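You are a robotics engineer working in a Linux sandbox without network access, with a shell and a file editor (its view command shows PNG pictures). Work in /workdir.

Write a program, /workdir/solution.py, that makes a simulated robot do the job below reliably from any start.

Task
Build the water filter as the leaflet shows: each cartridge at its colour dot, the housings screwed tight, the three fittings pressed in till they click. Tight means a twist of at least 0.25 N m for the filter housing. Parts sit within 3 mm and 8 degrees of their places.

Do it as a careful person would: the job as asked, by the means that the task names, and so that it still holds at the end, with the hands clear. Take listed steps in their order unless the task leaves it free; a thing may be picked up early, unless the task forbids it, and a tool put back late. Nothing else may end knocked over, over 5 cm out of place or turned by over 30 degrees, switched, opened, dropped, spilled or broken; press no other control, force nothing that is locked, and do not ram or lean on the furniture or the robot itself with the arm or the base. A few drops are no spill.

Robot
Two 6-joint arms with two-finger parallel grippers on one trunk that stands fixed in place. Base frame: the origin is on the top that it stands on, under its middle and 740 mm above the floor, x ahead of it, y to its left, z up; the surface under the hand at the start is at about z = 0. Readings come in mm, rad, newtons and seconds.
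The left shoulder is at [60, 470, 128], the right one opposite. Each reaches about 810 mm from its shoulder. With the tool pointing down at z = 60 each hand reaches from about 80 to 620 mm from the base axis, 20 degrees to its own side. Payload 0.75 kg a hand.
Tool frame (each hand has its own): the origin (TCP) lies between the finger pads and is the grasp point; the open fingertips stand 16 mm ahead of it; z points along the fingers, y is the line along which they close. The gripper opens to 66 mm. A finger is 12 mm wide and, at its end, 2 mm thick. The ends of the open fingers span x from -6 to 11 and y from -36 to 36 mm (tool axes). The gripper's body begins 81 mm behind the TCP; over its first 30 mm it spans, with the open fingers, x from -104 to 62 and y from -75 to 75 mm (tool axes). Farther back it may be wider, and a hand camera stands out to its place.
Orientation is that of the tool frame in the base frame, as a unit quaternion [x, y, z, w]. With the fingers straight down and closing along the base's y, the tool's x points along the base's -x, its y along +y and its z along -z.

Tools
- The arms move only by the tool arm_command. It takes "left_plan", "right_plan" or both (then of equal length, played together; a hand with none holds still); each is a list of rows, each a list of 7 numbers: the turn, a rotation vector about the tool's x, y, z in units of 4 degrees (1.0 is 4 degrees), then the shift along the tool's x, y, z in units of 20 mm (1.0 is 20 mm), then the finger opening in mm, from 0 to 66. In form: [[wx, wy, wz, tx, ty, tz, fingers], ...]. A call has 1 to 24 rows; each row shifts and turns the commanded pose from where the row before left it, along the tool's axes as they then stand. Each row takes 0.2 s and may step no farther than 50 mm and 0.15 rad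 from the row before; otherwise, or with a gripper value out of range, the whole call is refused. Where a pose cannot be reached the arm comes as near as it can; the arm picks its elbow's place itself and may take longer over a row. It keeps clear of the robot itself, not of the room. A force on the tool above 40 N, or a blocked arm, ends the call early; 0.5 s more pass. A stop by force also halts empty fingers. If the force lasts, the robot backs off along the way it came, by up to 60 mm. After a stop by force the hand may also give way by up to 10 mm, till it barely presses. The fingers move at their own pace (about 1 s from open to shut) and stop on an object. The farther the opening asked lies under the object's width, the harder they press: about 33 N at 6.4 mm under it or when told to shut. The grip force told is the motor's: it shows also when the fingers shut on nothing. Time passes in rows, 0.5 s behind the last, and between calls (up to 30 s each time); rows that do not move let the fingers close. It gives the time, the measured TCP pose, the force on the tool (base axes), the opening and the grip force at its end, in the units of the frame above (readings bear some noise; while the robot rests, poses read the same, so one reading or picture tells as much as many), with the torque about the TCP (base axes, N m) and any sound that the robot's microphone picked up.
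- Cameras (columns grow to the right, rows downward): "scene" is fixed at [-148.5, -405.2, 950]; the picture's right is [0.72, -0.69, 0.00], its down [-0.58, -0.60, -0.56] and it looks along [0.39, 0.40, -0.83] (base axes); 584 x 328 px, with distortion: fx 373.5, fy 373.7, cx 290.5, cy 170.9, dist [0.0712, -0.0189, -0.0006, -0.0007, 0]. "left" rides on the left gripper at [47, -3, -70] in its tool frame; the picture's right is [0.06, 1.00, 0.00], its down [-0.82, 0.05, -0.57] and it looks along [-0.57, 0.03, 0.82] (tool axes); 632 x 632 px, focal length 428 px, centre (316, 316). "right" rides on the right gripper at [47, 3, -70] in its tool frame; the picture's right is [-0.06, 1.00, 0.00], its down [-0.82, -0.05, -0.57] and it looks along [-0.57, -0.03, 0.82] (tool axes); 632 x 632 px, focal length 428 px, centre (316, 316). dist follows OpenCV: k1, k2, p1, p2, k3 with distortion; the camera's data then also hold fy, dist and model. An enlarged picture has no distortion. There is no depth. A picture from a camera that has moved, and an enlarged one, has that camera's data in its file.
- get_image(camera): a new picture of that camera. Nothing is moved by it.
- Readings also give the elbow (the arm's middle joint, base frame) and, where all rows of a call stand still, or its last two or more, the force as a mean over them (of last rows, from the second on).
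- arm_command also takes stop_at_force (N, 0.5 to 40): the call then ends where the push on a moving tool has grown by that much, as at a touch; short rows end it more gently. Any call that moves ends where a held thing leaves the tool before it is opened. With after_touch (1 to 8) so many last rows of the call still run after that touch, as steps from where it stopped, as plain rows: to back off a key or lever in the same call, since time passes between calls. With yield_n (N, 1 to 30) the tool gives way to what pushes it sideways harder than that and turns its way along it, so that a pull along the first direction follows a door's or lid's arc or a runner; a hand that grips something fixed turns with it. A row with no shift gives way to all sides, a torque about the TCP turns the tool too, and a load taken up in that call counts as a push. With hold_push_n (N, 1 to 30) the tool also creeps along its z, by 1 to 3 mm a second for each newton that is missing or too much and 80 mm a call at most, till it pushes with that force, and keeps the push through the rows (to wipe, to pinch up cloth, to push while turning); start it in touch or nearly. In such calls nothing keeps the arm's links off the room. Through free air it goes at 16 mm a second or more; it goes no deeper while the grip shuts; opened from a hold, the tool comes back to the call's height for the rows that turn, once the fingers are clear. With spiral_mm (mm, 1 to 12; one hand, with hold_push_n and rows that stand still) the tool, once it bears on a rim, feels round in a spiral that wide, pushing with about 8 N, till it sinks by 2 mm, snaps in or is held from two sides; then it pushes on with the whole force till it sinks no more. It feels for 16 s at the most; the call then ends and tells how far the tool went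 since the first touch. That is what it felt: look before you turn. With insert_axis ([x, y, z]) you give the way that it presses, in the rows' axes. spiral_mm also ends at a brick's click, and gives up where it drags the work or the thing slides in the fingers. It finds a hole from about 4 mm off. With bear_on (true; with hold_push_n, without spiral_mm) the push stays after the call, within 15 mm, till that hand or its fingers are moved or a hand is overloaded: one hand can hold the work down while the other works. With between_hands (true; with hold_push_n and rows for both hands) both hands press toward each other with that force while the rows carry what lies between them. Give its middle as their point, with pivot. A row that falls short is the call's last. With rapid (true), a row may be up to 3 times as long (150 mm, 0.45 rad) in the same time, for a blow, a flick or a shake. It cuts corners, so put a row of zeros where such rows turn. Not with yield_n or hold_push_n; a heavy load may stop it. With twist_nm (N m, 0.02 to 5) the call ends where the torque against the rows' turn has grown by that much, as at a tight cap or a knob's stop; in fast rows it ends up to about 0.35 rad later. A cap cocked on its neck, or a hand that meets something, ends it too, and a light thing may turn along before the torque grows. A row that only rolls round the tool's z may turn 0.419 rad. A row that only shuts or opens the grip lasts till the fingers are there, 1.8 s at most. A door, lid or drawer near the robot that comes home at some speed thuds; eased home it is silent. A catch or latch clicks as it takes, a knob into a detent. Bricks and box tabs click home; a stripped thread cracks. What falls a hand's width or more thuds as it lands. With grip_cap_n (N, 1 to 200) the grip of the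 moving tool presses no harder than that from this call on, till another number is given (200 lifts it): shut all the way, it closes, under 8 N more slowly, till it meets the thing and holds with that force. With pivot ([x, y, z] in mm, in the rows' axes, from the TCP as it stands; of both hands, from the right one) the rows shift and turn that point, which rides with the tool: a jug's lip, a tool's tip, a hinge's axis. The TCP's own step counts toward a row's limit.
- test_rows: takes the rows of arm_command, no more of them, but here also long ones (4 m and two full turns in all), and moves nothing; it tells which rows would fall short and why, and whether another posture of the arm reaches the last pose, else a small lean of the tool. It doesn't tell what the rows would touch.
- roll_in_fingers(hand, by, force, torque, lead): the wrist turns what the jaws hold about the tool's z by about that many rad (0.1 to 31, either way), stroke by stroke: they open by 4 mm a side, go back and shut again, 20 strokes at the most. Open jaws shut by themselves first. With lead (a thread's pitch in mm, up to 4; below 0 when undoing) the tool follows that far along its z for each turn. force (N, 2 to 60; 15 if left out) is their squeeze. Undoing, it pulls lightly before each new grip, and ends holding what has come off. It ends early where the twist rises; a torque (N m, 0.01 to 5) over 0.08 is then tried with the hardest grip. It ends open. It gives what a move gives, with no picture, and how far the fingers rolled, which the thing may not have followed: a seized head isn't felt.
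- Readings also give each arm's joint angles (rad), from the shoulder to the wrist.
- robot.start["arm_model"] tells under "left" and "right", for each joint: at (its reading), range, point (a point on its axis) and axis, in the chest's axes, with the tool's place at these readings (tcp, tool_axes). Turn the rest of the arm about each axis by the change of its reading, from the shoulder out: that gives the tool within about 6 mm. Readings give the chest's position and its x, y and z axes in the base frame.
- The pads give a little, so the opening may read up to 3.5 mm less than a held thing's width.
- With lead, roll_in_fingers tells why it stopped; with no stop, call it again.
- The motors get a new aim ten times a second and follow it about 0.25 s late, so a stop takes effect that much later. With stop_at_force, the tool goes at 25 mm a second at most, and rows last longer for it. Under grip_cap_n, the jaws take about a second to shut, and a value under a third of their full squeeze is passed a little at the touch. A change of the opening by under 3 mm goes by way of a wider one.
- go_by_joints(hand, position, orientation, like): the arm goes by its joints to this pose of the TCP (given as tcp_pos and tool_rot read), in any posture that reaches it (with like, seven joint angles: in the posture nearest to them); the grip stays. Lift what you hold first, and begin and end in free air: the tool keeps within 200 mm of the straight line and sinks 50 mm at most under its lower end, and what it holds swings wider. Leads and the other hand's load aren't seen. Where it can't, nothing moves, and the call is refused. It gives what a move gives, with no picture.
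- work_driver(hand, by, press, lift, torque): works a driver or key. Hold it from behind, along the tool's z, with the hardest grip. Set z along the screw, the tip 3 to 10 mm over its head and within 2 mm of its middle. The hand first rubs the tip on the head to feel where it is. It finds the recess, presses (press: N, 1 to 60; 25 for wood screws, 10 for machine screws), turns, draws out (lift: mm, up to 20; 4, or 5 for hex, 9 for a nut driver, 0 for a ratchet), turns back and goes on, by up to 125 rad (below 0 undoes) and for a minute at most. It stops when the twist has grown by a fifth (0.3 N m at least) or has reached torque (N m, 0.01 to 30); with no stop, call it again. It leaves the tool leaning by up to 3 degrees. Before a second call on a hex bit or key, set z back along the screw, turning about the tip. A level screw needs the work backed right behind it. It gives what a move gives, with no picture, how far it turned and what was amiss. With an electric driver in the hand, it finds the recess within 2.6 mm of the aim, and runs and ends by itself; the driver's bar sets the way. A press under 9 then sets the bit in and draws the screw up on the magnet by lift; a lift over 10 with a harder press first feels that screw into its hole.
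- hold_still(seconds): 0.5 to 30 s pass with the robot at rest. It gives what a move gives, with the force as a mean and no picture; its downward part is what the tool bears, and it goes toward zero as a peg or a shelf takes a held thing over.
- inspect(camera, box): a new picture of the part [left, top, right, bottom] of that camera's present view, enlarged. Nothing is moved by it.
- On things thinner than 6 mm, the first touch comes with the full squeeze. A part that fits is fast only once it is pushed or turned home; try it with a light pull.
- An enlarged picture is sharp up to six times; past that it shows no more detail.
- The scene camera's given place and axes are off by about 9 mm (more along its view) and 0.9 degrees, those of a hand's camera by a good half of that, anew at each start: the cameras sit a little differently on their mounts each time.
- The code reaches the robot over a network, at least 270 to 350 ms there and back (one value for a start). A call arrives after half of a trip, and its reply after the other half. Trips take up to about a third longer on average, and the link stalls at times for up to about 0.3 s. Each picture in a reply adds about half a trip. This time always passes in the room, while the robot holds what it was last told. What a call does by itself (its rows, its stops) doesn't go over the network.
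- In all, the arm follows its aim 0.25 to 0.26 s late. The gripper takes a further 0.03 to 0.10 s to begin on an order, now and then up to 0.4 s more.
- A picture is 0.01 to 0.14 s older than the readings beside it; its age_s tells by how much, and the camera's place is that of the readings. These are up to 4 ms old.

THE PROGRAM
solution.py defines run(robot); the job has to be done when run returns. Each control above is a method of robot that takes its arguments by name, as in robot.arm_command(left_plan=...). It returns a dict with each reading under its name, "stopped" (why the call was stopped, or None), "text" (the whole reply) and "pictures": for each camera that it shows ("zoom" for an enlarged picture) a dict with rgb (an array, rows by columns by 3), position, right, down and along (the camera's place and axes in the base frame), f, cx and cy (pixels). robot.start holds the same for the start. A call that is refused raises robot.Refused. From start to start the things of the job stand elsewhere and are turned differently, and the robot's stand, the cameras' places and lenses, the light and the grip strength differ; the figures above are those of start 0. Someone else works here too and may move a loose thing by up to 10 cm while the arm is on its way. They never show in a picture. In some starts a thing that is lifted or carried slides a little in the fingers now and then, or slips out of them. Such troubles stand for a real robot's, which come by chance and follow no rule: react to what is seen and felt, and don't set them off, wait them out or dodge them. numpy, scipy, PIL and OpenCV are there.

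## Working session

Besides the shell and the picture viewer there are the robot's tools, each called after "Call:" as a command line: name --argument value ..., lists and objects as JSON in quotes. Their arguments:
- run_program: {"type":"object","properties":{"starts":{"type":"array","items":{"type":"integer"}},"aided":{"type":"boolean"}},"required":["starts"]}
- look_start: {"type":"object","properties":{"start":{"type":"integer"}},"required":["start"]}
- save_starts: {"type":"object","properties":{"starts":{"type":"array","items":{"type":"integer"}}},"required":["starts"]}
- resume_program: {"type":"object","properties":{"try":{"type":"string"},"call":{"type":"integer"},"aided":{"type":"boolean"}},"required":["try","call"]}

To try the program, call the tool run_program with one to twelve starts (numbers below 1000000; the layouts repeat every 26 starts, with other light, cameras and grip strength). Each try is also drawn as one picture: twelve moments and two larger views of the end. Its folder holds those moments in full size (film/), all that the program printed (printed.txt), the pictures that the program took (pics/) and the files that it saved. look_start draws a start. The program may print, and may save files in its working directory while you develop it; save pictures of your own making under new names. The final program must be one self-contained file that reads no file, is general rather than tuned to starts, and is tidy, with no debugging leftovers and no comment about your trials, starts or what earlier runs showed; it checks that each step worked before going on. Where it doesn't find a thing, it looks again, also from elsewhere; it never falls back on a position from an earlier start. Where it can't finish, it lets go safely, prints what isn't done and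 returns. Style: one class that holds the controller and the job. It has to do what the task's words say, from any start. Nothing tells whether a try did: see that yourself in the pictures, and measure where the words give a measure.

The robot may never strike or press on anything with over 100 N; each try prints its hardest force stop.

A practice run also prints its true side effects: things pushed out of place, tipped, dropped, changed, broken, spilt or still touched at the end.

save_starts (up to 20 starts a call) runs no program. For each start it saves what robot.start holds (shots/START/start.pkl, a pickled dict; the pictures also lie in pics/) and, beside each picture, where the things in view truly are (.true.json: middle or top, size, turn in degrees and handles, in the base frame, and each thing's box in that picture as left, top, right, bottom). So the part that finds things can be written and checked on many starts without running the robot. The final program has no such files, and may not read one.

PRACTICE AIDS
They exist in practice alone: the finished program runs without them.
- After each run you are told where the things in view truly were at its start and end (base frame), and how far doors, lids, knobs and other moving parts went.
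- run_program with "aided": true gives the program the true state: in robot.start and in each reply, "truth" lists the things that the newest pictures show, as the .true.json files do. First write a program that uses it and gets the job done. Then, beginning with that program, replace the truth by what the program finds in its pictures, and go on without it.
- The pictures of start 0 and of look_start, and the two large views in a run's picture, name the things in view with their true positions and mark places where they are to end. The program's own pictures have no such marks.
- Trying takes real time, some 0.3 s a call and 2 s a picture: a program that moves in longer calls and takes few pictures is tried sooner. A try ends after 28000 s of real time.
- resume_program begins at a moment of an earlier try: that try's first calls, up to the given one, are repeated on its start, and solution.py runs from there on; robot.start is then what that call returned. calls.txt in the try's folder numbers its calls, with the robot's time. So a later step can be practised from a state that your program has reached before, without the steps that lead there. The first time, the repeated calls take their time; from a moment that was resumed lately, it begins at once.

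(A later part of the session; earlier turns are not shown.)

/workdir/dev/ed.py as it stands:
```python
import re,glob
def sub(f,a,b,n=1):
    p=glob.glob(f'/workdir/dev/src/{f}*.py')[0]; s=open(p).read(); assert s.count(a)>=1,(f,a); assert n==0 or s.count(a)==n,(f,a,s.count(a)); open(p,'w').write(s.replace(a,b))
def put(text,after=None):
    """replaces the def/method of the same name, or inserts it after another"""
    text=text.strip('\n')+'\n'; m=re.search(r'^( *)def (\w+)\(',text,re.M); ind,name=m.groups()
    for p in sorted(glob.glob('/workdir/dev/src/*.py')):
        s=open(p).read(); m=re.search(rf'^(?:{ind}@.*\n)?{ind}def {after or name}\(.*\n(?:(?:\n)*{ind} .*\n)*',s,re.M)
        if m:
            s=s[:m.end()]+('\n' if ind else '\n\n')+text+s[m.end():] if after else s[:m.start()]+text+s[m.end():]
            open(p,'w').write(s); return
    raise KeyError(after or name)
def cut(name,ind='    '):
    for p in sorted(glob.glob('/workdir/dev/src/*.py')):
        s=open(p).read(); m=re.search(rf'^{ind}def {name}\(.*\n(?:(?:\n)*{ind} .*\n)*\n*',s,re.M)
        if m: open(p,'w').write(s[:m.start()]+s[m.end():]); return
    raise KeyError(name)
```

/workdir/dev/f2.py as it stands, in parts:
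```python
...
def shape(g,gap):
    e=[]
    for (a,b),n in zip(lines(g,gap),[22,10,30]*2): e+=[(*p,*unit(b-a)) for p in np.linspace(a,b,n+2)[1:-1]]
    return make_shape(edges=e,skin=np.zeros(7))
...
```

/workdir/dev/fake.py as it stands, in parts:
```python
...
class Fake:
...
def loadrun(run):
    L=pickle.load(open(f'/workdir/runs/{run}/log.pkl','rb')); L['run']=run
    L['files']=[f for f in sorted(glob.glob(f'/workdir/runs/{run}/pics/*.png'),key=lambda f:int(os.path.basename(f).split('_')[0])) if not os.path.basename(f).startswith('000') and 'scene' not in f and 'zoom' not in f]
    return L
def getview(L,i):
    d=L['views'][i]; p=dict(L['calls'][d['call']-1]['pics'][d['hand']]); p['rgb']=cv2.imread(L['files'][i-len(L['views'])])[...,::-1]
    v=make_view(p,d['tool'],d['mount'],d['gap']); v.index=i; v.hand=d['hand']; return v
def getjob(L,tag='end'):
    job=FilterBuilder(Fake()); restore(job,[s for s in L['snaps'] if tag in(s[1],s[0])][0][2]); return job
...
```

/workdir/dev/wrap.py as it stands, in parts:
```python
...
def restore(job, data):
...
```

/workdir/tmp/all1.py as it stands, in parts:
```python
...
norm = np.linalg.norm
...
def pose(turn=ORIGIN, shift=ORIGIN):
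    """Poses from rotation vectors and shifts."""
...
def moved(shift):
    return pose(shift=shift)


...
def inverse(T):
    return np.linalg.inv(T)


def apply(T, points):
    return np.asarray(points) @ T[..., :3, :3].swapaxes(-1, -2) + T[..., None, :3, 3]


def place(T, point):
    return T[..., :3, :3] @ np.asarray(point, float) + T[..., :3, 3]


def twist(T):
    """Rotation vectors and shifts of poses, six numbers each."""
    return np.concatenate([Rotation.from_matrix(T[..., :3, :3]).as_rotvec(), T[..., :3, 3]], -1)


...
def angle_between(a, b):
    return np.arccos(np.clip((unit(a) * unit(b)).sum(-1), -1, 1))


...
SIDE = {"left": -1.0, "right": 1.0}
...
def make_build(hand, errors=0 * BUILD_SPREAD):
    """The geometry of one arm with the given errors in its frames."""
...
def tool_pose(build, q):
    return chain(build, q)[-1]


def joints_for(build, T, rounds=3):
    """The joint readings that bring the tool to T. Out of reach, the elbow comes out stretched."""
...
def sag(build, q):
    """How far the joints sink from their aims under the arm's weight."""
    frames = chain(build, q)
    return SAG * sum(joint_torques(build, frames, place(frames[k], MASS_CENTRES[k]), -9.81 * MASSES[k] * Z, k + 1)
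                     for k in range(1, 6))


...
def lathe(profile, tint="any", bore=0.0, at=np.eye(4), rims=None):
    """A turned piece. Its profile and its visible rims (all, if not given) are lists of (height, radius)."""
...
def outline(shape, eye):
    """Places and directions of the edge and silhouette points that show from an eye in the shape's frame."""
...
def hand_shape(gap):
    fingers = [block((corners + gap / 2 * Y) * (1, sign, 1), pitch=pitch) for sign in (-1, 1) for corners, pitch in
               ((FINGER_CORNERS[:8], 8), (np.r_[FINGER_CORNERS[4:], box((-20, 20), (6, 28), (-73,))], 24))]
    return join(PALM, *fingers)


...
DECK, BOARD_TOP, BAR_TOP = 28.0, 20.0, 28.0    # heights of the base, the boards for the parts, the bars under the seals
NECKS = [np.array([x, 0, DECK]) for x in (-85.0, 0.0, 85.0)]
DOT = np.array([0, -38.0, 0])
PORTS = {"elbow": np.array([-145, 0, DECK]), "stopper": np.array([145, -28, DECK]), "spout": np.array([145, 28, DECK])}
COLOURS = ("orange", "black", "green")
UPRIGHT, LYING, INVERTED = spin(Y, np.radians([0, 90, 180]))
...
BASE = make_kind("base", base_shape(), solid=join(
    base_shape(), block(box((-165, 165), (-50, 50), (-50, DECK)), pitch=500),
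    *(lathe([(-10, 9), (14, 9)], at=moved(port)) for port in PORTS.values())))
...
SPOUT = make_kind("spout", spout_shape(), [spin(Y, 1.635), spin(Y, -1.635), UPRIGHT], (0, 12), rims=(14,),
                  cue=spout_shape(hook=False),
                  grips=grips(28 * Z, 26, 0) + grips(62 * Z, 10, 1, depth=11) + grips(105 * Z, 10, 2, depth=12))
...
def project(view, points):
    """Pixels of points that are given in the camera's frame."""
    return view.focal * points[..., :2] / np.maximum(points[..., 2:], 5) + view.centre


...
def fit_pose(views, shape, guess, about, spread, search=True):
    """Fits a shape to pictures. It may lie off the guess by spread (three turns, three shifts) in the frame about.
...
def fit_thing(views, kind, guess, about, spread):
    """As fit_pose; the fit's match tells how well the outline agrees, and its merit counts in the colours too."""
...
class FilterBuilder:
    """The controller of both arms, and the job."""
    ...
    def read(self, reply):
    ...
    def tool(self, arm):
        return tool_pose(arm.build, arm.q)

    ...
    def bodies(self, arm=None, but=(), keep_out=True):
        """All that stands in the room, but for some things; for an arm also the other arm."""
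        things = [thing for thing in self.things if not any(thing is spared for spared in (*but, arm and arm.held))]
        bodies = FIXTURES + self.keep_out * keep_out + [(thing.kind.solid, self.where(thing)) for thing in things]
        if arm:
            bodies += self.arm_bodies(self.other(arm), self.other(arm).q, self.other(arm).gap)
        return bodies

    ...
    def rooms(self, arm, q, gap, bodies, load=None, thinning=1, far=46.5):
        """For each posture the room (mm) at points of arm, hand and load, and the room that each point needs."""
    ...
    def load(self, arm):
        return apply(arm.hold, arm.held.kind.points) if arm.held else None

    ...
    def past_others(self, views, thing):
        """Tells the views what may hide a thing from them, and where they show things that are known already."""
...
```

```bash
cd /workdir/dev; for n in spout stopper elbow; do grep -h "examined $n" /workdir/runs/0{29,30,31}_*/events.txt | sed 's/.*\[\(.*\)\].*/\1/' | python -c "
import sys,numpy as np
a=np.array([[float(x) for x in l.split()] for l in sys.stdin]); print('$n',len(a),np.median(a,0).round(2),a.std(0).round(2))"; done; grep -h END /workdir/runs/031_*/events.txt | grep -oE "'(filspo|drasto|inlelb)', [^)]*" | sort | tr '\n' ' ' | tr -d "',"; python - <<'E'
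import pickle,glob
print()
print(set(c['extra'][:80] for d in glob.glob('/workdir/runs/031_*') for c in pickle.load(open(d+'/log.pkl','rb'))['calls'] if c['name']=='get_image' and 'heard' in c['extra']))
E
W=110 ./ev 031_52 ' base \[|fit#|hold' | sed -n '/before stopper/,/before spout/p' | grep -E "pick|offset|SETB|lowered to 5" | head -32
```

```text
spout 36 [-0.03  0.02 -0.51 -0.25 -2.1  -0.22] [0.24 0.09 3.03 0.37 0.33 0.48]
stopper 28 [-0.02 -0.06  0.    0.06 -0.16 -0.03] [0.36 0.35 0.   0.74 0.73 0.58]
elbow 32 [ 0.   -0.04 -0.26  0.08 -0.08 -0.14] [0.25 0.29 3.24 0.28 0.3  0.39]
drasto 144 -28 44 195 drasto 144 -29 46 212 drasto 145 -27 44 222 drasto 145 -27 44 336 drasto 145 -28 44 100 drasto 145 -28 44 114 drasto 145 -28 44 255 drasto 145 -28 44 301 drasto 145 -28 44 316 drasto 146 -26 44 288 drasto 146 -27 44 31 drasto 146 -28 44 220 filspo 144 -1 112 358 filspo 144 -1 112 359 filspo 144 -2 112 0 filspo 144 -2 112 358 filspo 144 0 112 358 filspo 145 -2 112 1 filspo 145 -2 112 2 filspo 145 -2 112 359 filspo 145 -2 112 359 filspo 145 -3 112 359 filspo 146 -2 112 3 filspo 148 -2 112 4 inlelb -144 -10 49 1 inlelb -144 -8 49 4 inlelb -145 -10 49 2 inlelb -145 -10 49 358 inlelb -145 -10 49 359 inlelb -145 -7 49 359 inlelb -145 -8 49 3 inlelb -145 -9 49 0 inlelb -145 -9 49 0 inlelb -146 -8 49 0 inlelb -146 -8 49 355 inlelb -146 -8 49 359 
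set()
[641] pick right 18 cost 2.20 3.13 lean 44.90 [0. 0. 45.]
[654] offset [1.79 -0.23 42.83] tilt [-0.32 0.69 0.08]
[660] offset [3.72 2.71 25.49] tilt [-0.38 1.08 0.09]
[666] offset [4.12 4.47 30.91] tilt [-0.84 1.28 0.43]
[672] offset [3.97 3.55 31.23] tilt [-0.66 1.84 0.87]
[672] SETBACK the stopper does not go in
[674] offset [3.51 2.99 39.58] tilt [-0.4 0.85 0.24]
[680] offset [4.14 4.53 27.7] tilt [-0.66 1.13 0.73]
[686] offset [2.64 3.45 27.48] tilt [-0.88 1.26 0.91]
[692] offset [4.59 3.26 29.98] tilt [-0.47 1.99 1.08]
[692] SETBACK the stopper does not go in
[695] offset [5.38 6.18 38.64] tilt [-0.93 1.05 0.13]
[701] offset [2.5 2.85 29.03] tilt [-1.4 0.73 0.7]
[705] lowered to 5 [5.09 3.97 12.92] [-0.8 -0.3 0.7] 
[705] offset [5.21 4.48 12.98] tilt [-1.09 2.05 2.46]
[708] lowered to 5 [1.59 3.55 11.83] [-3.7 -4.3 3.4] sway
[708] offset [1.64 3.64 11.74] tilt [-0.35 2.76 5.19]
[711] lowered to 5 [1.57 3.72 11.39] [-5. -6.1 3.1] sway
[711] offset [1.33 3.5 11.51] tilt [0.45 3.76 7.11]
[719] offset [5.23 3.32 29.01] tilt [-0.69 1.71 0.92]
[725] offset [4.05 3.79 28.22] tilt [-0.85 1.52 1.1]
[725] SETBACK the stopper does not go in
[743] pick right 18 cost 2.65 3.86 lean 44.60 [0. 0. 45.]
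[758] offset [-1.61 -1.5 34.02] tilt [0.1 0.35 -0.84]
[764] offset [2.32 1.34 20.35] tilt [0.49 -0.14 0.19]
[768] lowered to 5 [1.39 1.82 11.36] [-4.3 -6.2 6.3] 
[768] offset [1.5 1.97 11.33] tilt [0.17 -0.38 0.86]
[771] lowered to 5 [0.15 0.43 2.89] [-2.6 -3.8 0.1] sway
[771] offset [0.3 0.23 3.36] tilt [0.85 -1.37 2.1]
[779] offset [-0.01 -0.67 1.6] tilt [0.77 -3.15 3.09]
```

```bash
cd /workdir/dev; cat > u9.py <<'E'
from fake import *
L=loadrun('031_start52'); job=getjob(L,672); arm=[x for x in job.arms if x.held][0]
print(arm.name,arm.q,arm.bias*1000,job.tool(arm)[:3].T)
for i in range(652,666):
    c=L['calls'][i]; r=c['r']; h=arm.name
    if c['name']=='get_image': continue
    print(i+1,c['extra'][:90],np.array(r[h+'_joint angles'])[[0,1,3,4,5,6]].tolist(),c['aim'][h].round(3).tolist(),r[h+'_contact_force'])
r,n=job.rooms(arm,arm.q,arm.gap,job.bodies(arm),None,1); k=np.argsort((r-n)[0])[:5]; print(k,(r-n)[0][k],r.shape,len(hand_shape(round(arm.gap)).skin))
print([j['range'] for j in pickle.load(open(glob.glob('/workdir/shots/*/start.pkl')[0],'rb'))['arm_model']['right']['joints']])
# spout port
for run in ['031_start52','031_start53','031_start58','031_start63','031_start70']:
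    L=loadrun(run); job=getjob(L,'end'); F=[f for f in L['fits'] if f['kind']=='spout'][-1]; B=[f for f in L['fits'] if f['kind']=='base'][-1]['pose']
    th=[t for t in job.things if t.kind is SPOUT][0]
    vs=job.past_others([getview(L,i) for i in F['views']],th); T=B@moved(PORTS['spout']); out=[]
    for nm,sh in (('hub',lathe([(14, 13), (40, 13), (44, 9)])),('tube',lathe([(44,4.85),(129,4.85)],rims=[])),('end',lathe([(115.3,4.85),(129,4.85)],at=moved(-64*Y),rims=[(115.3,4.85)]))):
        f=fit_pose(vs,sh,T,T,(0.001,0.001,0.001,2,2,0.3)); out+=[nm,(inverse(T)@f.pose)[:2,3],round(f.quality,2)]
    F=[f for f in L['fits'] if f['kind']=='stopper'][-1]; B=[f for f in L['fits'] if f['kind']=='base' and f['call']<=F['call']][-1]['pose']; T=B@moved(PORTS['spout'])
    job.things=[t for t in job.things if t is not th]; vs=job.past_others([getview(L,i) for i in F['views']],job.base); r=10.85
    f=fit_pose(vs,lathe([(0, r), (13.9, r)], 'any', 7.5, UPRIGHT, [(0, r), (13.9, r), (13.9, 7.5)]),T,T,(0.001,0.001,0.001,2,2,0.3)); out+=['port',(inverse(T)@f.pose)[:2,3],round(f.quality,2)]
    print(*out)
E
python u9.py
```

```text
right [ 0.74  0.83  0.92  0.83  0.94 -1.2 ] [ -0.25 -25.88  30.    13.61 -15.5  -23.92] [[  0.08  -0.7   -0.71]
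 [ -1.    -0.09  -0.03]
 [ -0.04   0.71  -0.7 ]
 [454.21  61.2   92.22]]
653  [0.738, 0.799, 0.932, 0.815, 0.958, -1.161] [0.735, 0.767, 0.959, 0.83, 0.947, -1.181] [-1.2, -1.6, 0.5]
655  [0.738, 0.82, 0.927, 0.827, 0.949, -1.169] [0.738, 0.788, 0.954, 0.837, 0.935, -1.18] [-1.3, -1.2, 0.1]
656  [0.74, 0.822, 0.935, 0.829, 0.937, -1.175] [0.739, 0.787, 0.96, 0.837, 0.929, -1.185] [2.6, 1.4, 0.0]
657  [0.74, 0.82, 0.935, 0.822, 0.948, -1.166] [0.74, 0.786, 0.96, 0.836, 0.93, -1.183] [-1.3, -0.9, -0.9]
658  [0.742, 0.82, 0.934, 0.827, 0.944, -1.171] [0.74, 0.785, 0.96, 0.84, 0.927, -1.19] [-3.6, -2.8, -1.1]
659  [0.742, 0.826, 0.939, 0.822, 0.925, -1.19] [0.741, 0.793, 0.965, 0.837, 0.917, -1.207] [2.3, 2.4, 1.0]
661  [0.738, 0.824, 0.93, 0.822, 0.939, -1.171] [0.741, 0.786, 0.952, 0.835, 0.929, -1.191] [-0.6, 0.3, -1.6]
662  [0.742, 0.824, 0.923, 0.812, 0.948, -1.173] [0.743, 0.785, 0.952, 0.832, 0.93, -1.191] [-2.7, -2.5, -1.3]
663  [0.742, 0.824, 0.923, 0.822, 0.948, -1.169] [0.743, 0.784, 0.952, 0.836, 0.927, -1.192] [-3.0, -2.9, -0.3]
664  [0.742, 0.824, 0.925, 0.815, 0.937, -1.169] [0.743, 0.783, 0.952, 0.835, 0.924, -1.189] [-1.4, -1.9, -0.7]
665  [0.742, 0.826, 0.927, 0.829, 0.934, -1.196] [0.743, 0.792, 0.951, 0.839, 0.924, -1.208] [-0.4, -0.1, -0.4]
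[540 573 433 480 513] [15.7  17.46 17.46 18.39 19.14] (1, 1182) 578Traceback (most recent call last):
  File "/workdir/dev/u9.py", line 9, in <module>
    print([j['range'] for j in pickle.load(open(glob.glob('/workdir/shots/*/start.pkl')[0],'rb'))['arm_model']['right']['joints']])
                               ~~~~~~~~~~~~~~~~~~~~~~~~~~~~~~~~~~~~~~~~~~~~~~~~~~~~~~~~~~~~~~~~~~~~~~~~~~~~~~~~~~~~~~~~^^^^^^^^^^
KeyError: 'joints'
```

```bash
cd /workdir/dev; sed -i '2,9d' u9.py; python u9.py; cat > u10.py <<'E'
from fake import *
L=loadrun('031_start52'); last=np.zeros(6)
for i,c in enumerate(L['calls']):
    b=c['bias']['right']*1000
    if (abs(b-last).max()>7 or c['name']=='go_by_joints' or 'stopped' in c['extra'] or 'reach' in c['extra']) and i>440: print(i+1,c['name'],list(c['args'].values())[0] if c['name']=='go_by_joints' else list(c['args']),b.round().astype(int).tolist(),c['extra'][:60]); last=b
for d in sorted(glob.glob('/workdir/runs/031_*')+glob.glob('/workdir/runs/030_*')):
    L=pickle.load(open(d+'/log.pkl','rb')); print(d[-2:],[(abs(np.array([c['bias'][h] for c in L['calls']])).max(0)*1000).round().astype(int).tolist() for h in SIDE],end='; ')
E
python u10.py
```

```text
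hub [-0.1 -2.1] 0.66 tube [-0.37 -1.29] 0.71 end [-1.89 -2.22] 0.73 port [-0.04 -0.4 ] 0.7
hub [ 0.14 -2.07] 0.56 tube [ 0.3  -1.84] 0.67 end [-2.74  1.14] 0.12 port [ 0.04 -0.08] 0.89
hub [-0.26 -2.6 ] 0.66 tube [-0.36 -1.93] 0.76 end [-1.32 -2.62] 0.63 port [-0.59 -0.94] 0.52
hub [-0.69 -1.94] 0.66 tube [-0.74 -1.85] 0.79 end [ 4.47 -2.23] 0.69 port [-0.07 -0.23] 0.72
hub [-0.06 -2.08] 0.37 tube [-0.24 -2.24] 0.57 end [-0.59 -2.09] 0.74 port [-0.27 -1.98] 0.69
442 arm_command ['left_plan'] [-7, -2, 0, -2, 4, -5] 
466 arm_command ['left_plan', 'twist_nm'] [-7, -2, 0, -2, 4, -5] stopped in row 17 (left hand): the torque grew by the amount
472 go_by_joints left [-7, -2, 0, -2, 4, -5] 
481 get_image ['camera'] [-3, -2, 8, -7, 4, -3] taken
487 arm_command ['right_plan'] [-3, -10, 8, 0, -2, -7] 
494 arm_command ['right_plan'] [-1, -16, 16, 4, 3, -7] 
569 arm_command ['left_plan', 'twist_nm'] [-6, -10, 14, -1, 8, -11] stopped in row 19 (left hand): the torque grew by the amount
575 go_by_joints left [-6, -10, 14, -1, 8, -11] 
584 get_image ['camera'] [0, -10, 19, -5, 5, -4] taken
589 arm_command ['right_plan'] [0, -11, 12, -1, 6, -5] 
597 get_image ['camera'] [1, -10, 17, -3, 3, 3] taken
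610 arm_command ['left_plan'] [-3, -7, 14, -4, 8, -6] 
641 get_image ['camera'] [-10, -7, 8, -12, 7, -6] taken
647 arm_command ['right_plan'] [-3, -13, 17, -7, 1, -4] 
654 get_image ['camera'] [-2, -13, 24, 1, -2, -8] taken
658 arm_command ['right_plan'] [0, -17, 30, 5, -10, -15] 
664 arm_command ['right_plan'] [1, -22, 30, 9, -15, -23] 
670 arm_command ['right_plan'] [0, -30, 30, 12, -11, -22] 
678 arm_command ['right_plan'] [0, -22, 30, 11, -16, -25] 
694 arm_command ['right_plan'] [-7, -18, 23, 6, -10, -25] 
697 arm_command ['right_plan'] [-5, -26, 30, 9, -8, -27] 
717 arm_command ['right_plan'] [-3, -25, 30, 14, -18, -30] 
727 arm_command ['right_plan'] [-8, -17, 23, 4, -10, -20] 
733 arm_command ['right_plan'] [-8, -10, 25, 8, -2, -24] 
741 get_image ['camera'] [-7, -6, 17, 1, -2, -20] taken
747 get_image ['camera'] [0, -11, 21, -2, -2, -7] taken
750 arm_command ['right_plan'] [5, -8, 25, -7, -2, 6] 
760 arm_command ['right_plan'] [-2, -11, 30, 5, -11, -2] 
762 arm_command ['right_plan'] [-2, -12, 30, 18, -15, -15] 
767 arm_command ['right_plan'] [-2, -13, 30, 17, -10, -23] 
784 arm_command ['left_plan'] [-7, -14, 23, 9, -8, -16] 
793 get_image ['camera'] [0, -14, 29, -1, -15, -6] taken
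800 arm_command ['right_plan'] [2, -9, 25, 0, -15, 2] 
807 get_image ['camera'] [2, -10, 27, 0, -6, -6] taken
822 arm_command ['left_plan'] [-5, -12, 24, -3, -6, -13] 
830 get_image ['camera'] [3, -18, 30, -4, -14, -11] taken
27 [[8, 21, 30, 9, 23, 12], [12, 9, 16, 5, 11, 7]]; 42 [[11, 9, 12, 7, 10, 10], [9, 9, 15, 9, 9, 9]]; 45 [[10, 12, 18, 8, 14, 11], [8, 12, 24, 7, 10, 12]]; 47 [[10, 14, 24, 7, 10, 10], [16, 14, 11, 15, 18, 15]]; 48 [[9, 22, 30, 8, 21, 12], [9, 11, 24, 9, 13, 10]]; 49 [[13, 12, 14, 20, 10, 17], [12, 14, 15, 11, 11, 14]]; 50 [[10, 15, 24, 13, 16, 12], [12, 10, 12, 8, 9, 13]]; 51 [[15, 13, 30, 8, 11, 14], [14, 29, 30, 10, 15, 12]]; 52 [[8, 11, 14, 13, 12, 11], [10, 30, 30, 18, 22, 30]]; 53 [[10, 11, 20, 10, 8, 12], [10, 12, 25, 8, 24, 19]]; 55 [[12, 11, 24, 20, 13, 12], [6, 11, 16, 6, 14, 9]]; 56 [[7, 15, 20, 6, 10, 8], [8, 23, 25, 6, 10, 10]]; 58 [[10, 19, 22, 8, 10, 8], [10, 17, 27, 7, 17, 11]]; 59 [[10, 16, 19, 12, 12, 9], [7, 12, 22, 9, 12, 8]]; 61 [[7, 15, 18, 8, 12, 10], [6, 10, 17, 11, 13, 12]]; 62 [[14, 19, 25, 6, 14, 12], [12, 14, 30, 11, 14, 12]]; 63 [[11, 8, 14, 6, 10, 11], [8, 8, 11, 5, 13, 9]]; 67 [[19, 19, 24, 7, 12, 16], [7, 10, 19, 7, 15, 11]]; 70 [[11, 18, 23, 13, 11, 19], [10, 9, 9, 7, 11, 11]]; 71 [[7, 15, 12, 6, 8, 8], [13, 21, 29, 8, 18, 15]]; 
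```

```bash
cd /workdir/dev; cat > u11.py <<'E'
import glob,re,sys,numpy as np
nums=lambda s:[float(x) for x in re.findall(r'-?\d+\.\d*',s)]
for name in('spout','stopper','elbow'):
    A=[];B=[];F=[]
    for d in sorted(sum([glob.glob(f'/workdir/runs/{r}_*') for r in ('028','029','030','031')],[])):
        ev=open(d+'/events.txt').read().splitlines()
        for i,e in enumerate(ev):
            if 'SNAP in '+name in e:
                A.append(nums([x for x in ev[:i] if ' offset ' in x][-1])[:3]); n=[x for x in ev[i:] if ' offset ' in x]
                if n: B.append(nums(n[0])[:3])
                j=max(k for k in range(i) if 'SNAP hover' in ev[k]); F.append(sum('lowered to 5' in x for x in ev[j:i]))
    print(name,len(A),np.median(A,0).round(2),np.std(A,0).round(2),np.median(B,0).round(2),np.std(B,0).round(2),np.bincount(F))
from fake import *
L=loadrun('031_start53'); job=getjob(L,'end'); F=[f for f in L['fits'] if f['kind']=='stopper'][-1]; B=[f for f in L['fits'] if f['kind']=='base' and f['call']<=F['call']][-1]['pose']
tiles=[]
for run,kind in(('031_start53','stopper'),('031_start70','stopper'),('031_start53','spout')):
  L=loadrun(run); F=[f for f in L['fits'] if f['kind']==kind][-1]; B=[f for f in L['fits'] if f['kind']=='base' and f['call']<=F['call']][-1]['pose']
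  for i in F['views']:
    v=getview(L,i); c=project(v,apply(inverse(v.camera)@B,[PORTS['spout']+10*Z]))[0]; s=5; im=cv2.imread(L['files'][i-len(L['views'])])
    M=np.array([[s,0,160-s*c[0]],[0,s,160-s*c[1]]]); t=cv2.warpAffine(im,M,(320,320),flags=cv2.INTER_CUBIC)
    p,_=outline(BASE.shape,place(inverse(B),v.camera[:3,3]))
    for u in project(v,apply(inverse(v.camera)@B,p)): cv2.circle(t,tuple((M@[*u,1]).round().astype(int).tolist()),1,(0,0,255),-1)
    tiles.append(t)
cv2.imwrite('/workdir/tmp/a.png',np.vstack([np.hstack(tiles[0::2]),np.hstack(tiles[1::2])]))
E
python u11.py
```

```text
spout 38 [-0.08 -0.76  5.51] [0.61 0.75 1.5 ] [-0.22 -0.84  0.11] [0.99 1.69 1.53] [ 0 24 10  2  1  1]
stopper 38 [-0.29  0.5   5.66] [0.8  0.74 1.19] [0.38 0.47 0.36] [1.02 0.98 1.16] [ 0 26 12]
elbow 38 [ 0.19 -0.04  5.94] [0.41 1.15 2.1 ] [ 0.17  0.03 -0.14] [0.53 1.58 0.37] [ 0 23 12  3]
```

View /workdir/tmp/a.png

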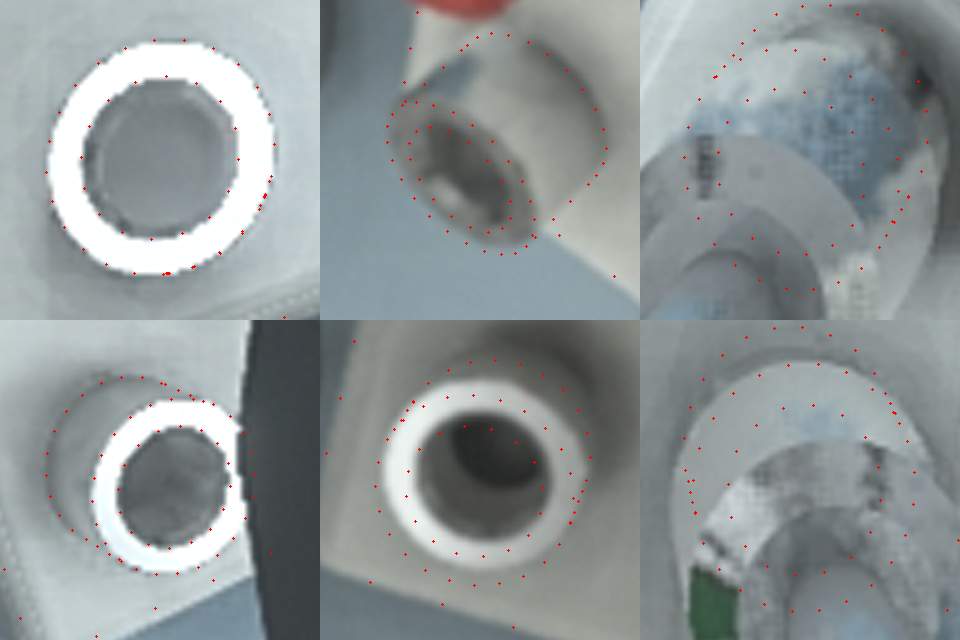

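```bash
cd /workdir/dev; cat > u12.py <<'E'
from fake import *
R={}
for d in sorted(glob.glob('/workdir/runs/031_*')):
  L=loadrun(os.path.basename(d)); job=getjob(L,'before seal')
  for F in [f for f in L['fits'] if f['kind']=='base' and f['call']<200 and len(f['views'])==2][:4]:
   for i in F['views']:
    vs=job.past_others([getview(L,i)],job.base); B=fit_pose(vs,BASE.shape,F['pose'],F['pose'],(0.01,0.01,0.01,2,2,2),False).pose
    for (nm,p),r,m in zip(PORTS.items(),(9.85, 8.85, 10.85), (6.5, 5.5, 7.5)):
        T=B@moved(p); f=fit_pose(vs,lathe([(0, r), (13.9, r)], 'any', m, UPRIGHT, [(0, r), (13.9, r), (13.9, m)]),T,T,(0.001,0.001,0.001,2,2,0.1))
        if f.quality>0.7 and f.count>30: R.setdefault(nm,[]).append((inverse(T)@f.pose)[:2,3])
    for k,p in enumerate(NECKS):
        T=B@moved(p); f=fit_pose(vs,lathe([(0, 21.9), (15.4, 21.9)], bore=18.2, rims=[(15.4, 21.9), (15.9, 18.2)]),T,T,(0.001,0.001,0.001,2,2,0.1))
        if f.quality>0.6 and f.count>30: R.setdefault(k,[]).append((inverse(T)@f.pose)[:2,3])
for k,v in R.items(): print(k,len(v),np.median(v,0),np.std(v,0))
E
python u12.py
```

```text
stopper 45 [ 0.03 -0.  ] [0.1  0.07]
0 73 [-0.02  0.02] [0.1  0.06]
1 88 [-0. -0.] [0.09 0.06]
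2 75 [0.02 0.  ] [0.09 0.05]
spout 28 [-0.11 -1.96] [0.15 0.09]
elbow 49 [-0.   -0.01] [0.08 0.05]
```

```bash
cd /workdir/dev; python - <<'E'
from ed import *
sub('c_','"spout": np.array([145, 28, DECK])','"spout": np.array([145, 26, DECK])')
E
cat > u13.py <<'E'
from fake import *
for run,h in(('031_start52','right'),('031_start62','right'),('031_start58','right'),('030_start48','left'),('031_start63','right')):
    L=loadrun(run); B=make_build(h); rows=[]; sets=[]
    for i,c in enumerate(L['calls']):
        if c['name']=='go_by_joints' and c['args']['hand']==h: sets.append(i)
        if h+'_plan' in c['args'] and not c['r']['stopped'] and i+1<len(L['calls']) and L['calls'][i+1]['name']=='get_image':
            r=c['r']; T=pose(Rotation.from_quat(r[h+'_tool_rot']).as_rotvec(),r[h+'_tcp_pos']); q=joints_for(B,T,1)
            A=tool_pose(B,c['aim'][h]); M=tool_pose(B,q-sag(B,q))
            rows.append([i,*(twist(M@inverse(A))[:3]*1000),*(M-A)[:3,3]])
    rows=np.array(rows); print(run,h,sets)
    for a in range(0,900,100):
        w=rows[(rows[:,0]>=a)&(rows[:,0]<a+100)]
        if len(w)>3: print('  ',a,len(w),np.median(w[:,1:],0).round(1),end='' if a%200==0 else '\n')
    print()
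E
python u13.py
```

```text
031_start52 right [2]
   0 16 [ 2.8 -0.3 -1.7  0.7 -0.2  0.4]   200 7 [-2.1  0.5 -0.2 -0.2 -0.1  0. ]   300 12 [-1.4 -0.4 -0.5 -0.3  0.3  0.5]
   400 6 [ 5.9 -5.2 -0.7  1.3  1.4  2.7]   500 10 [ 5.9 -2.1 -3.5  2.   2.   1.7]
   600 13 [ 6.4 -2.8 -2.4  2.9  3.3  5.3]   700 21 [5.6 0.8 0.1 1.9 3.1 5.8]

031_start62 right [2]
   0 16 [ 0.9 -0.3 -0.1 -0.4  0.6 -0.4]   300 12 [-0.1 -0.9 -1.1 -0.6  1.2 -2.2]
   400 12 [-4.1  0.9 -3.5  0.5  0.6 -2.8]   500 10 [-3.3  5.6 -1.7 -2.5 -1.7 -1.5]
   600 6 [-4.2  5.9 -4.9 -3.8 -1.8 -1.1]   700 13 [-1.1  3.6 -4.3 -2.8 -2.1 -1.3]

031_start58 right [2, 666]
   0 16 [-0.6  0.   0.6  0.5 -0.7 -0.3]   200 11 [ 0.1 -0.   0.9  0.7 -0.6 -0.9]   300 5 [ 2.  -6.1  2.   0.9 -0.3  0.2]
   400 14 [-2.6 -2.2 -2.3  0.9 -2.3  0.1]   500 11 [ 1.5 -3.8  0.2 -0.4 -1.1 -0.6]
   600 8 [-2.4 -2.5 -1.5 -0.6 -1.4 -0.8]   700 14 [ 0.4 -2.8 -3.8  1.7  0.5  0.5]
   800 5 [ 3.4  2.2 -4.9  2.1  1.8 -0.4]
030_start48 left [0, 102, 201, 397, 501, 618]
   0 21 [-0.2  0.1  1.  -0.  -0.4  1. ]   100 30 [ 0.4  1.   1.6 -0.4 -0.7  0.7]
   200 30 [-0.8  1.1 -2.3  0.2  0.5 -0.8]   300 7 [-0.4  0.9  0.2  0.5  0.5 -0.4]
   400 7 [ 3.  -0.3  0.7 -0.3  1.2 -0.3]   500 9 [-0.7  0.9  3.2 -0.1 -0.1 -0.5]
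   600 13 [-0.9 -2.2 -0.1  0.1 -0.8  1.2]   700 14 [ 1.8 -2.7 -3.4 -1.5 -1.5  1.4]

031_start63 right [2, 495, 590]
   0 18 [-0.3 -0.6 -0.7  0.7 -0.7  0.7]   100 4 [-1.8  1.5  0.1 -0.1 -0.9 -0. ]
   200 7 [-2.   3.1  0.3 -1.3 -0.6 -0.4]   300 11 [-3.   2.8 -1.7  0.2 -1.7 -2. ]
   400 18 [ 1.1  0.2 -1.5 -0.9  0.6  0.3]   500 20 [-2.6  0.7 -0.1  0.  -0.6 -0.1]
   600 17 [ 0.  -0.7  0.6 -0.7 -0.7  1.2]   700 7 [-1.1  0.7 -1.6 -0.5 -0.6 -0.1]
```

```bash
cd /workdir/dev; X=' base \[|fit#|gap |SNAP (in|set|hov)|hold|at grip'; ./sb 031_53 "no way to bring" 7 "$X";  W=105 ./ev 031_53 "$X" | grep -A8 "no way to bring" | grep -E "pick|grips|pass"; ./sb 031_56 "no way to bring" 6 "$X"; W=105 ./ev 031_56 "$X" | grep -A8 "no way to bring" | grep -E "pick|grips|pass";  ./sb 031_59 "does not go" 12 "$X|lowered"; ./sb 031_62 "does not go" 9 "$X|lowered"; ./sb 031_70 "does not go" 8 "$X|lowered"; ./sb 031_61 "no free" 4 "$X";  ./sb 031_71 "no way to grip" 2 "$X"
```

```text
[758] robot: heard: snap
[759] lowered to -6 [-0.23 -0.69 -0.84] [-0.4 -1. 0.7] 
[759] offset [0.06 -0.86 -1.14] tilt [-0.33 0.05 -0.39]
[767] examined elbow [0.16 0.26 0.48 0.26 0.4 -0.76] 0.71 0.58
[767] SNAP before stopper
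[771] grips [0 148] [168, 0] [0 148] 60.00
[771] pick right 18 cost 0.00 60.00 lean 0.04 [0. 0. 45.]
[786] SETBACK there is no way to bring the stopper to its place
[790] grips [96 87] [168, 0] [96 87] 1.11
[790] pick left 18 cost 0.64 1.11 lean 30.04 [0. 0. 45.]
[637] offset [0.38 -1.25 0.35] tilt [0.1 -0.31 -1.28]
[638] robot: heard: pop
[645] examined elbow [-0.05 -0.16 -0.32 0.17 -0.08 -0.48] 0.81 0.71
[645] SNAP before stopper
[649] grips [0 147] [192, 0] [0 147] 60.00
[649] pick right 18 cost 0.00 60.00 lean 0.10 [0. 0. 45.]
[662] SETBACK there is no way to bring the stopper to its place
[666] grips [54 87] [192, 0] [54 87] 1.19
[666] pick left 18 cost 0.53 1.19 lean 30.10 [0. 0. 45.]
[172] offset [-0.06 0.08 37.81] tilt [0.8 0.98 0.28]
[177] offset [0.42 -0. 25.94] tilt [-1.13 0.46 0.09]
[181] offset [1.08 -0.45 7.75] tilt [-1.45 0.81 0.02]
[181] offset [1.06 -0.43 7.76] tilt [-1.57 1.03 0.04]
[189] examined seal [0.24 -0.48 0. -0.86 -0.17 -0.01] 0.84 0.72
[189] SNAP before orange cartridge
[194] grips [227 0] [552, 624] [227 0] 4.34
[194] pick left 34 cost 0.92 4.34 lean 44.78 [0. 0. 45.]
[205] offset [-2.29 -6.36 45.34] tilt [-3.32 1.78 -0.73]
[208] offset [0.29 -5.14 30.83] tilt [-3.07 -1.26 -0.34]
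[214] offset [-2.97 -7.98 35.32] tilt [-5.06 -0.56 -0.51]
[217] offset [5.99 20.98 31.23] tilt [12.8 -0.02 0.46]
[217] SETBACK the orange cartridge does not go in
[150] offset [0.74 -0.2 12.33] tilt [-0.16 0.42 -0.31]
[155] offset [0.07 0.77 22.43] tilt [0.34 0.22 0.04]
[159] offset [-0.13 -0.54 12.59] tilt [0.1 0.2 -0.47]
[162] offset [0.67 0.08 12.87] tilt [-0.15 -0.18 -0.59]
[165] offset [0.72 0.07 13.1] tilt [-0.73 -0.22 -0.57]
[170] offset [0.41 -0.1 22.93] tilt [-0.03 -0.17 -0.81]
[174] offset [-0.02 -0.84 13.08] tilt [-0.15 -0.12 -1.17]
[177] offset [0.53 -0.28 13.26] tilt [-0.04 -0.49 -1.02]
[180] offset [0.43 -0.51 13.41] tilt [-0.48 -0.67 -0.88]
[182] SETBACK the seal does not go in
[633] offset (True, None) [-0.75 0.45 22.01] tilt [-0.09 0.3 -0.4]
[637] offset (True, None) [-1.37 -1.69 13.61] tilt [-0.97 0.16 -0.11]
[640] offset (True, None) [-1.84 2.7 14.41] tilt [1.46 0.48 -0.34]
[643] offset (True, None) [-2.19 2.48 14.35] tilt [1.69 1.62 -1.06]
[648] offset (True, None) [1.17 -1.13 16.42] tilt [-0.31 -0.26 -0.13]
[652] offset (True, None) [-2.03 2.65 14.1] tilt [1.33 0.35 0.17]
[655] offset (True, None) [-3.4 4.17 14.27] tilt [1.61 1.07 -0.59]
[658] offset (True, None) [-1.88 -1.77 11.87] tilt [-0.19 1.1 -2.31]
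[660] SETBACK the elbow does not go in
[565] discover elbow [(0.41, ([317., -110., 8.])), (0.35, ([308., -115., 21.])), (0.24, ([
[565] grips [1 21] [31, 0] [1 21] 62.05
[565] pick right 10 cost 3.10 16.43 lean 14.96 [0. 0. 45.]
[573] SNAP pass elbow
[590] SETBACK there is no free way for the left arm
[743] robot: head pan, tilt: [0.019, 0.977]
[744] grips [0 0] [0, 111] [0 0] inf
[744] SETBACK there is no way to grip the spout
```

```bash
cd /workdir/dev; W=110 ./ev 031_59 'xxx' | awk -F'[][]' '$2>=198 && $2<=232' | grep -E "cartridge|hold|lowered|gap" | awk 'NR%1==0' | cut -c1-110 | head -34; W=100 ./ev 031_70 'hold' | awk -F'[][]' '$2>=612 && $2<=690' | grep -E "base m|SNAP|heard|pick" | awk '{printf "%s %s %s %s %s %s; ",$1,$2,$3,$5,$7,$11$12$13}'; echo;  W=100 ./ev 031_62 'hold' | awk -F'[][]' '$2>=128 && $2<=200' | grep -E "pick|at grip|lowered to 7|SNAP|exam" | cut -c1-80
```

```text
[201] gap 32.70 of 34
[204] SNAP hover orange cartridge
[205] fit#76 orange cartridge m0.72 t0.73 q0.53 n128 [1.2 4.1 0.2] true-[-2.7 -3. 0.5]
[205] fit#77 orange cartridge m0.73 t0.74 q0.55 n127 [1.1 4.1 0.7] true-[-2.6 -3. 0.1]
[205] hold [1.55 -2.97 2.13 -0.99 -0.25 -1.8]
[208] lowered to 31 [-0.33 0.16 29.76] [-0.5 1. -1.3] 
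[208] fit#79 orange cartridge m0.60 t0.65 q0.47 n133 [-0.7 3.1 1.5] true-[-2. -5.9 -0.5]
[208] fit#80 orange cartridge m0.58 t0.63 q0.44 n133 [-0.8 3.1 1.7] true-[-2. -5.8 -0.7]
[208] hold [-0.24 -3.05 -0.35 0.46 -0.04 -2.11]
[214] lowered to 31 [-1.73 1.32 34.65] [-0.2 0.3 -0.1] 
[214] fit#82 orange cartridge m0.56 t0.61 q0.39 n130 [-0.1 4.5 0.5] true-[-2. -10.6 -0.9]
[214] fit#83 orange cartridge m0.53 t0.58 q0.35 n130 [-0. 4.6 2.1] true-[-2.1 -10.6 -2.4]
[214] hold [-0.16 -5.51 1.03 -0.1 -0.31 -1.45]
[217] lowered to 31 [1.2 -0.23 28.85] [0.6 -1.1 -0.3] 
[217] fit#85 orange cartridge m0.49 t0.53 q0.35 n132 [-0.2 3. 0.5] true-[-1.2 -14.4 -0.1]
[217] fit#86 orange cartridge m0.71 t0.74 q0.75 n138 [-0.5 -10.2 1.] true-[-0.8 -1.2 -0.5]
[217] hold [-2.15 12.58 -2.62 0.89 0.53 2.56]
[217] SETBACK the orange cartridge does not go in
[221] SNAP hover orange cartridge
[222] fit#88 orange cartridge m0.77 t0.74 q0.64 n58 [0.2 -0.6 -2.2] true-[-0.1 -0.4 0.2]
[222] fit#89 orange cartridge m0.72 t0.76 q0.67 n134 [-0.8 1.9 -2.] true-[0.9 -2.9 0.]
[222] hold [-0.36 1.43 -0.43 -1.91 0.05 1.45]
[226] lowered to 31 [-0.71 0.76 32.7] [0.5 -2.1 -0.5] 
[226] fit#91 orange cartridge m0.89 t0.81 q0.76 n52 [0.9 -0.2 -0.1] true-[-0.9 0. -0.7]
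[226] fit#92 orange cartridge m0.94 t0.85 q0.85 n52 [1. -0.2 -0.5] true-[-1. 0.1 -0.3]
[226] hold [0.42 0.85 0.39 0.03 0.03 0.35]
[228] lowered to 27 [1.28 -0.55 24.53] [-0.9 -0.6 -0.3] 
[230] lowered to 15 [-0.38 1.85 20.14] [0.7 -1.1 -0.1] 
[230] fit#94 orange cartridge m0.82 t0.85 q0.82 n137 [-1.4 0.3 -0.1] true-[0.2 -0.5 -0.3]
[230] fit#95 orange cartridge m0.82 t0.82 q0.80 n69 [-0. 0.9 -0.3] true-[-1.2 -1.1 -0.1]
[230] hold [-0.37 -1.98 -0.52 0.05 0.17 -0.08]
[612] fit#253 base t0.50 n11 true-[1.-1.90.5]; [618] fit#256 base t0.69 n15 true-[1.1-1.70.5]; [622] fit#259 base t0.74 n16 true-[1.2-1.70.5]; [625] fit#262 base t0.78 n16 true-[1.1-2.6-0.9]; [628] fit#265 base t0.63 n14 true-[1.2-2.4-0.9]; [633] fit#268 base t0.55 n13 true-[1.2-1.40.6]; [637] fit#271 base t0.79 n18 true-[1.2-1.90.2]; [640] fit#274 base t0.69 n15 true-[1.1-2.6-0.8]; [643] fit#277 base t0.65 n13 true-[1.3-2.5-0.8]; [648] fit#280 base t0.60 n12 true-[1.3-2.4-0.8]; [652] fit#283 base t0.70 n14 true-[1.2-2.6-0.7]; [655] fit#286 base t0.68 n15 true-[1.3-2.4-0.8]; [658] fit#289 base t0.91 n19 true-[1.-2.4-0.7]; [660] SNAP setback   ; [661] SNAP hover   ; [662] fit#292 base t0.46 n10 true-[1.1-2.40.5]; [664] fit#293 base t0.91 n133 true-[1.3-1.5-0.]; [665] SNAP hover   ; [666] fit#296 base t0.45 n10 true-[1.6-1.-0.5]; [669] fit#299 base t0.59 n13 true-[1.1-2.4-0.9]; [673] fit#302 base t0.85 n19 true-[1.1-2.2-1.]; [676] fit#305 base t0.86 n18 true-[1.2-2.3-0.9]; [676] SNAP in   ; [679] robot: heard:   ; [680] fit#308 base t0.85 n18 true-[1.2-3.-0.9]; [687] fit#309 base t0.75 n215 true-[1.6-2.1-0.1]; [687] SNAP before   ; 
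[129] at grip [-0.34 0.1 0.1 0.21 1.65 -0.67]
[133] SNAP hover seal
[144] lowered to 7 [0.09 -0.67 12.24] [-1.2 0.9 7.6] 
[147] lowered to 7 [0.39 0.58 11.87] [-2.9 2.6 6.] sway
[150] lowered to 7 [0.62 -0.07 12.33] [-1.5 2.8 8.6] sway
[159] lowered to 7 [0.02 -0.49 12.65] [-0.9 1.9 7.5] 
[162] lowered to 7 [0.81 -0.11 12.8] [-1. 4.3 7.8] sway
[165] lowered to 7 [0.73 -0.01 13.] [-2.2 4.5 8.1] sway
[174] lowered to 7 [-0.06 -0.91 13.11] [-2.1 2.1 5.1] 
[177] lowered to 7 [0.7 -0.23 13.18] [-2.3 5.6 7.3] sway
[180] lowered to 7 [0.17 -0.42 13.45] [-2.5 3.5 7.1] sway
[182] SNAP setback
[183] SNAP pass seal
[194] at grip [-0.04 0.03 -0.09 0.94 0.18 0.25]
[200] SNAP hover seal
```

```bash
cd /workdir/dev; cat vf.py | head -30; W=120 ./ev 031_62 'xxx' | awk -F'[][]' '$2>=120 && $2<=150' | grep -E "seal m|pick|gap|hold" | head -22; grep "^\[150\].*seal m" /workdir/runs/031_start62/events.txt | head -1
```

```text
"""vf.py size run:fit,fit run:v12 ..."""
from fake import *
ims=[];names=[];size=int(sys.argv[1])
for a in sys.argv[2:]:
    run,ks=a.split(':'); L=loadrun(run.replace('_','_start'))
    for k in ks.split(','):
        if k[0]=='v': ims.append(np.clip(getview(L,int(k[1:])%len(L['views'])).image[...,::-1],0,255).astype(np.uint8)); names.append(run+':'+k); continue
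        full=k.endswith('f'); f=L['fits'][int(k.rstrip('f'))]
        for i in f['views']: ims.append(draw(getview(L,i),[(KINDS[f['kind']].shape,f['pose'])],crop=not full,size=size)); names.append(f'{run}:{k} v{i}')
sheet(ims,cols=min(len(ims),max(1,1600//size)),size=size,names=names)
[121] fit#23 seal m0.82 t0.74 q0.67 n188 [0.1 1. -0.8] true-[-1.9 0.1 1.7]
[121] fit#24 seal m0.83 t0.75 q0.69 n188 [0.1 0. -0.1] true-[-2. 0.1 1.8]
[121] fit#25 seal m0.83 t0.75 q0.68 n188 [0.1 0. -0.1] true-[-2. 0.1 1.8]
[121] fit#26 seal m0.79 t0.72 q0.64 n293 [-0.1 0.1 -0.4] true-[-1.7 0.3 1.7]
[121] fit#27 seal m0.79 t0.71 q0.63 n293 [0. 0. -0.] true-[-1.8 0.3 1.7]
[121] fit#28 seal m0.79 t0.71 q0.63 n293 [0. 0. -0.] true-[-1.8 0.3 1.7]
[121] pick left 55 cost 0.00 0.00 lean 0.10 [0. 0. 45.]
[125] fit#29 seal m0.65 t0.59 q0.49 n146 [-0.4 -0.1 -0.3] true-[-1.3 0.4 2.]
[130] gap 52.30 of 55
[134] fit#30 seal m0.49 t0.49 q0.31 n126 [-1.3 -1.1 0.4] true-[-2. -0.6 4.3]
[134] fit#31 seal m0.64 t0.63 q0.52 n124 [-1.3 -1.2 4.1] true-[-2. -0.5 0.7]
[134] hold [-10.77 10.17 2.1 -0.12 -1.74 -3.19]
[140] fit#33 seal m0.62 t0.61 q0.51 n124 [-0. -0. 0.1] true-[-1.3 -0.3 0.9]
[140] fit#34 seal m0.62 t0.61 q0.51 n124 [-0. -0. 0.1] true-[-1.3 -0.3 0.9]
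[140] hold [-0.24 0.08 0.1 0. -0.02 -0.11]
[144] fit#36 seal m0.72 t0.69 q0.60 n106 [0. -0. -0.1] true-[-1.1 -0.7 0.5]
[144] fit#37 seal m0.72 t0.69 q0.60 n106 [0. -0. -0.1] true-[-1.1 -0.7 0.5]
[144] hold [-0.1 0.02 0.05 0.01 -0.01 0.05]
[147] fit#39 seal m0.66 t0.63 q0.54 n109 [-0.1 -0. 0.1] true-[-1.3 -0.1 0.6]
[147] fit#40 seal m0.67 t0.63 q0.54 n109 [-0.1 -0. 0.1] true-[-1.3 -0.1 0.6]
[147] hold [-0.07 0.15 0.07 0.01 0.01 -0.1]
[150] fit#42 seal m0.68 t0.64 q0.56 n109 [0. -0. 0.] true-[-1.8 -0.5 0.4]
[150] fit#42 seal m0.68 t0.64 q0.56 n109 [ 0. -0.  0.] true-[-1.8 -0.5  0.4]
```

```bash
cd /workdir/dev; python vf.py 400 031_70:256f,259f 031_59:77f,83f
```

```text
(no output)
```

View /workdir/tmp/a.png

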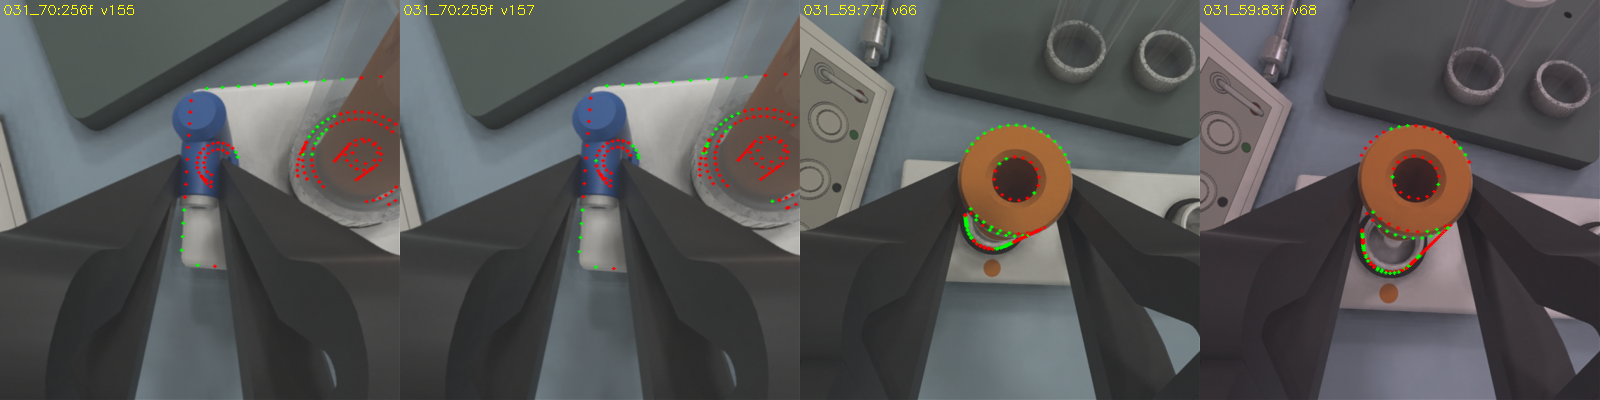

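```bash
cd /workdir/dev; cat > u14.py <<'E'
from fake import *
from multiprocessing import Pool
def one(d):
    L=loadrun(os.path.basename(d)); out=[]; seen=set()
    for k,F in enumerate(L['fits']):
        if 'see_hold' not in F['by'] or 'sight_seat' not in F['by'] or F['views'][0] in seen: continue
        seen.add(F['views'][0]); V=L['views'][F['views'][0]]
        S=[s for s in L['snaps'] if s[0]<=F['call'] and s[1].startswith('hover')][-1]; job=FilterBuilder(Fake()); restore(job,S[2])
        arm=getattr(job,V['hand']); arm.q=V['q']; arm.gap=V['gap']; arm.view=getview(L,F['views'][0]); tool=job.tool(arm); kind=arm.held.kind
        views=job.past_others([arm.view],arm.held); tr=[np.array(t['centre']) for t in L['calls'][F['call']-1]['r'].get('truth') or [] if t['name'].endswith(kind.name.split()[-1])]
        if not tr: continue
        fs=[]
        for wider in (1,2.5,4,4):
            f=fit_thing(views,kind,F['guess'],tool@moved(10*Z),np.multiply((0.04,0.1,0.04,2.5,0.4,2.5),wider)); m=place(f.pose,kind.shape.middle)
            fs.append((f.match,f.quality,min(norm(t-m) for t in tr),np.degrees(angle_between(f.pose[:3,2],F['guess'][:3,2]))))
            if wider==2.5 and max(x[1] for x in fs)>0.72: break
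        out.append((d[-11:],k,kind.name,fs))
    return out
R=sum(Pool(2).map(one,sorted(glob.glob('/workdir/runs/031_*'))),[]); pickle.dump(R,open('/workdir/tmp/holds.pkl','wb'))
def pol(fs,q):
    best,least=None,0.42
    for i,f in enumerate(fs):
        best,least=f if f[0]>least else best,max(least,f[0]+0.05,0.5)
        if i and least>0.63 and best[1]>q: break
    return best
print(len(R))
for d,k,n,fs in R:
    a,b=pol(fs,0),pol(fs,0.65)
    if a is not b: print(d,k,n,np.round(a,2),np.round(b,2))
E
time python u14.py
```

```text
689
031_start59 76 orange cartridge [0.74 0.56 4.01 3.95] [0.79 0.68 4.52 3.26]
031_start59 79 orange cartridge [0.62 0.42 6.11 3.25] [0.85 0.81 1.93 6.58]
031_start59 82 orange cartridge [ 0.61  0.41 10.4   5.19] [0.76 0.74 1.38 7.37]
real	2m4.768s
user	3m47.552s
sys	0m3.071s
```

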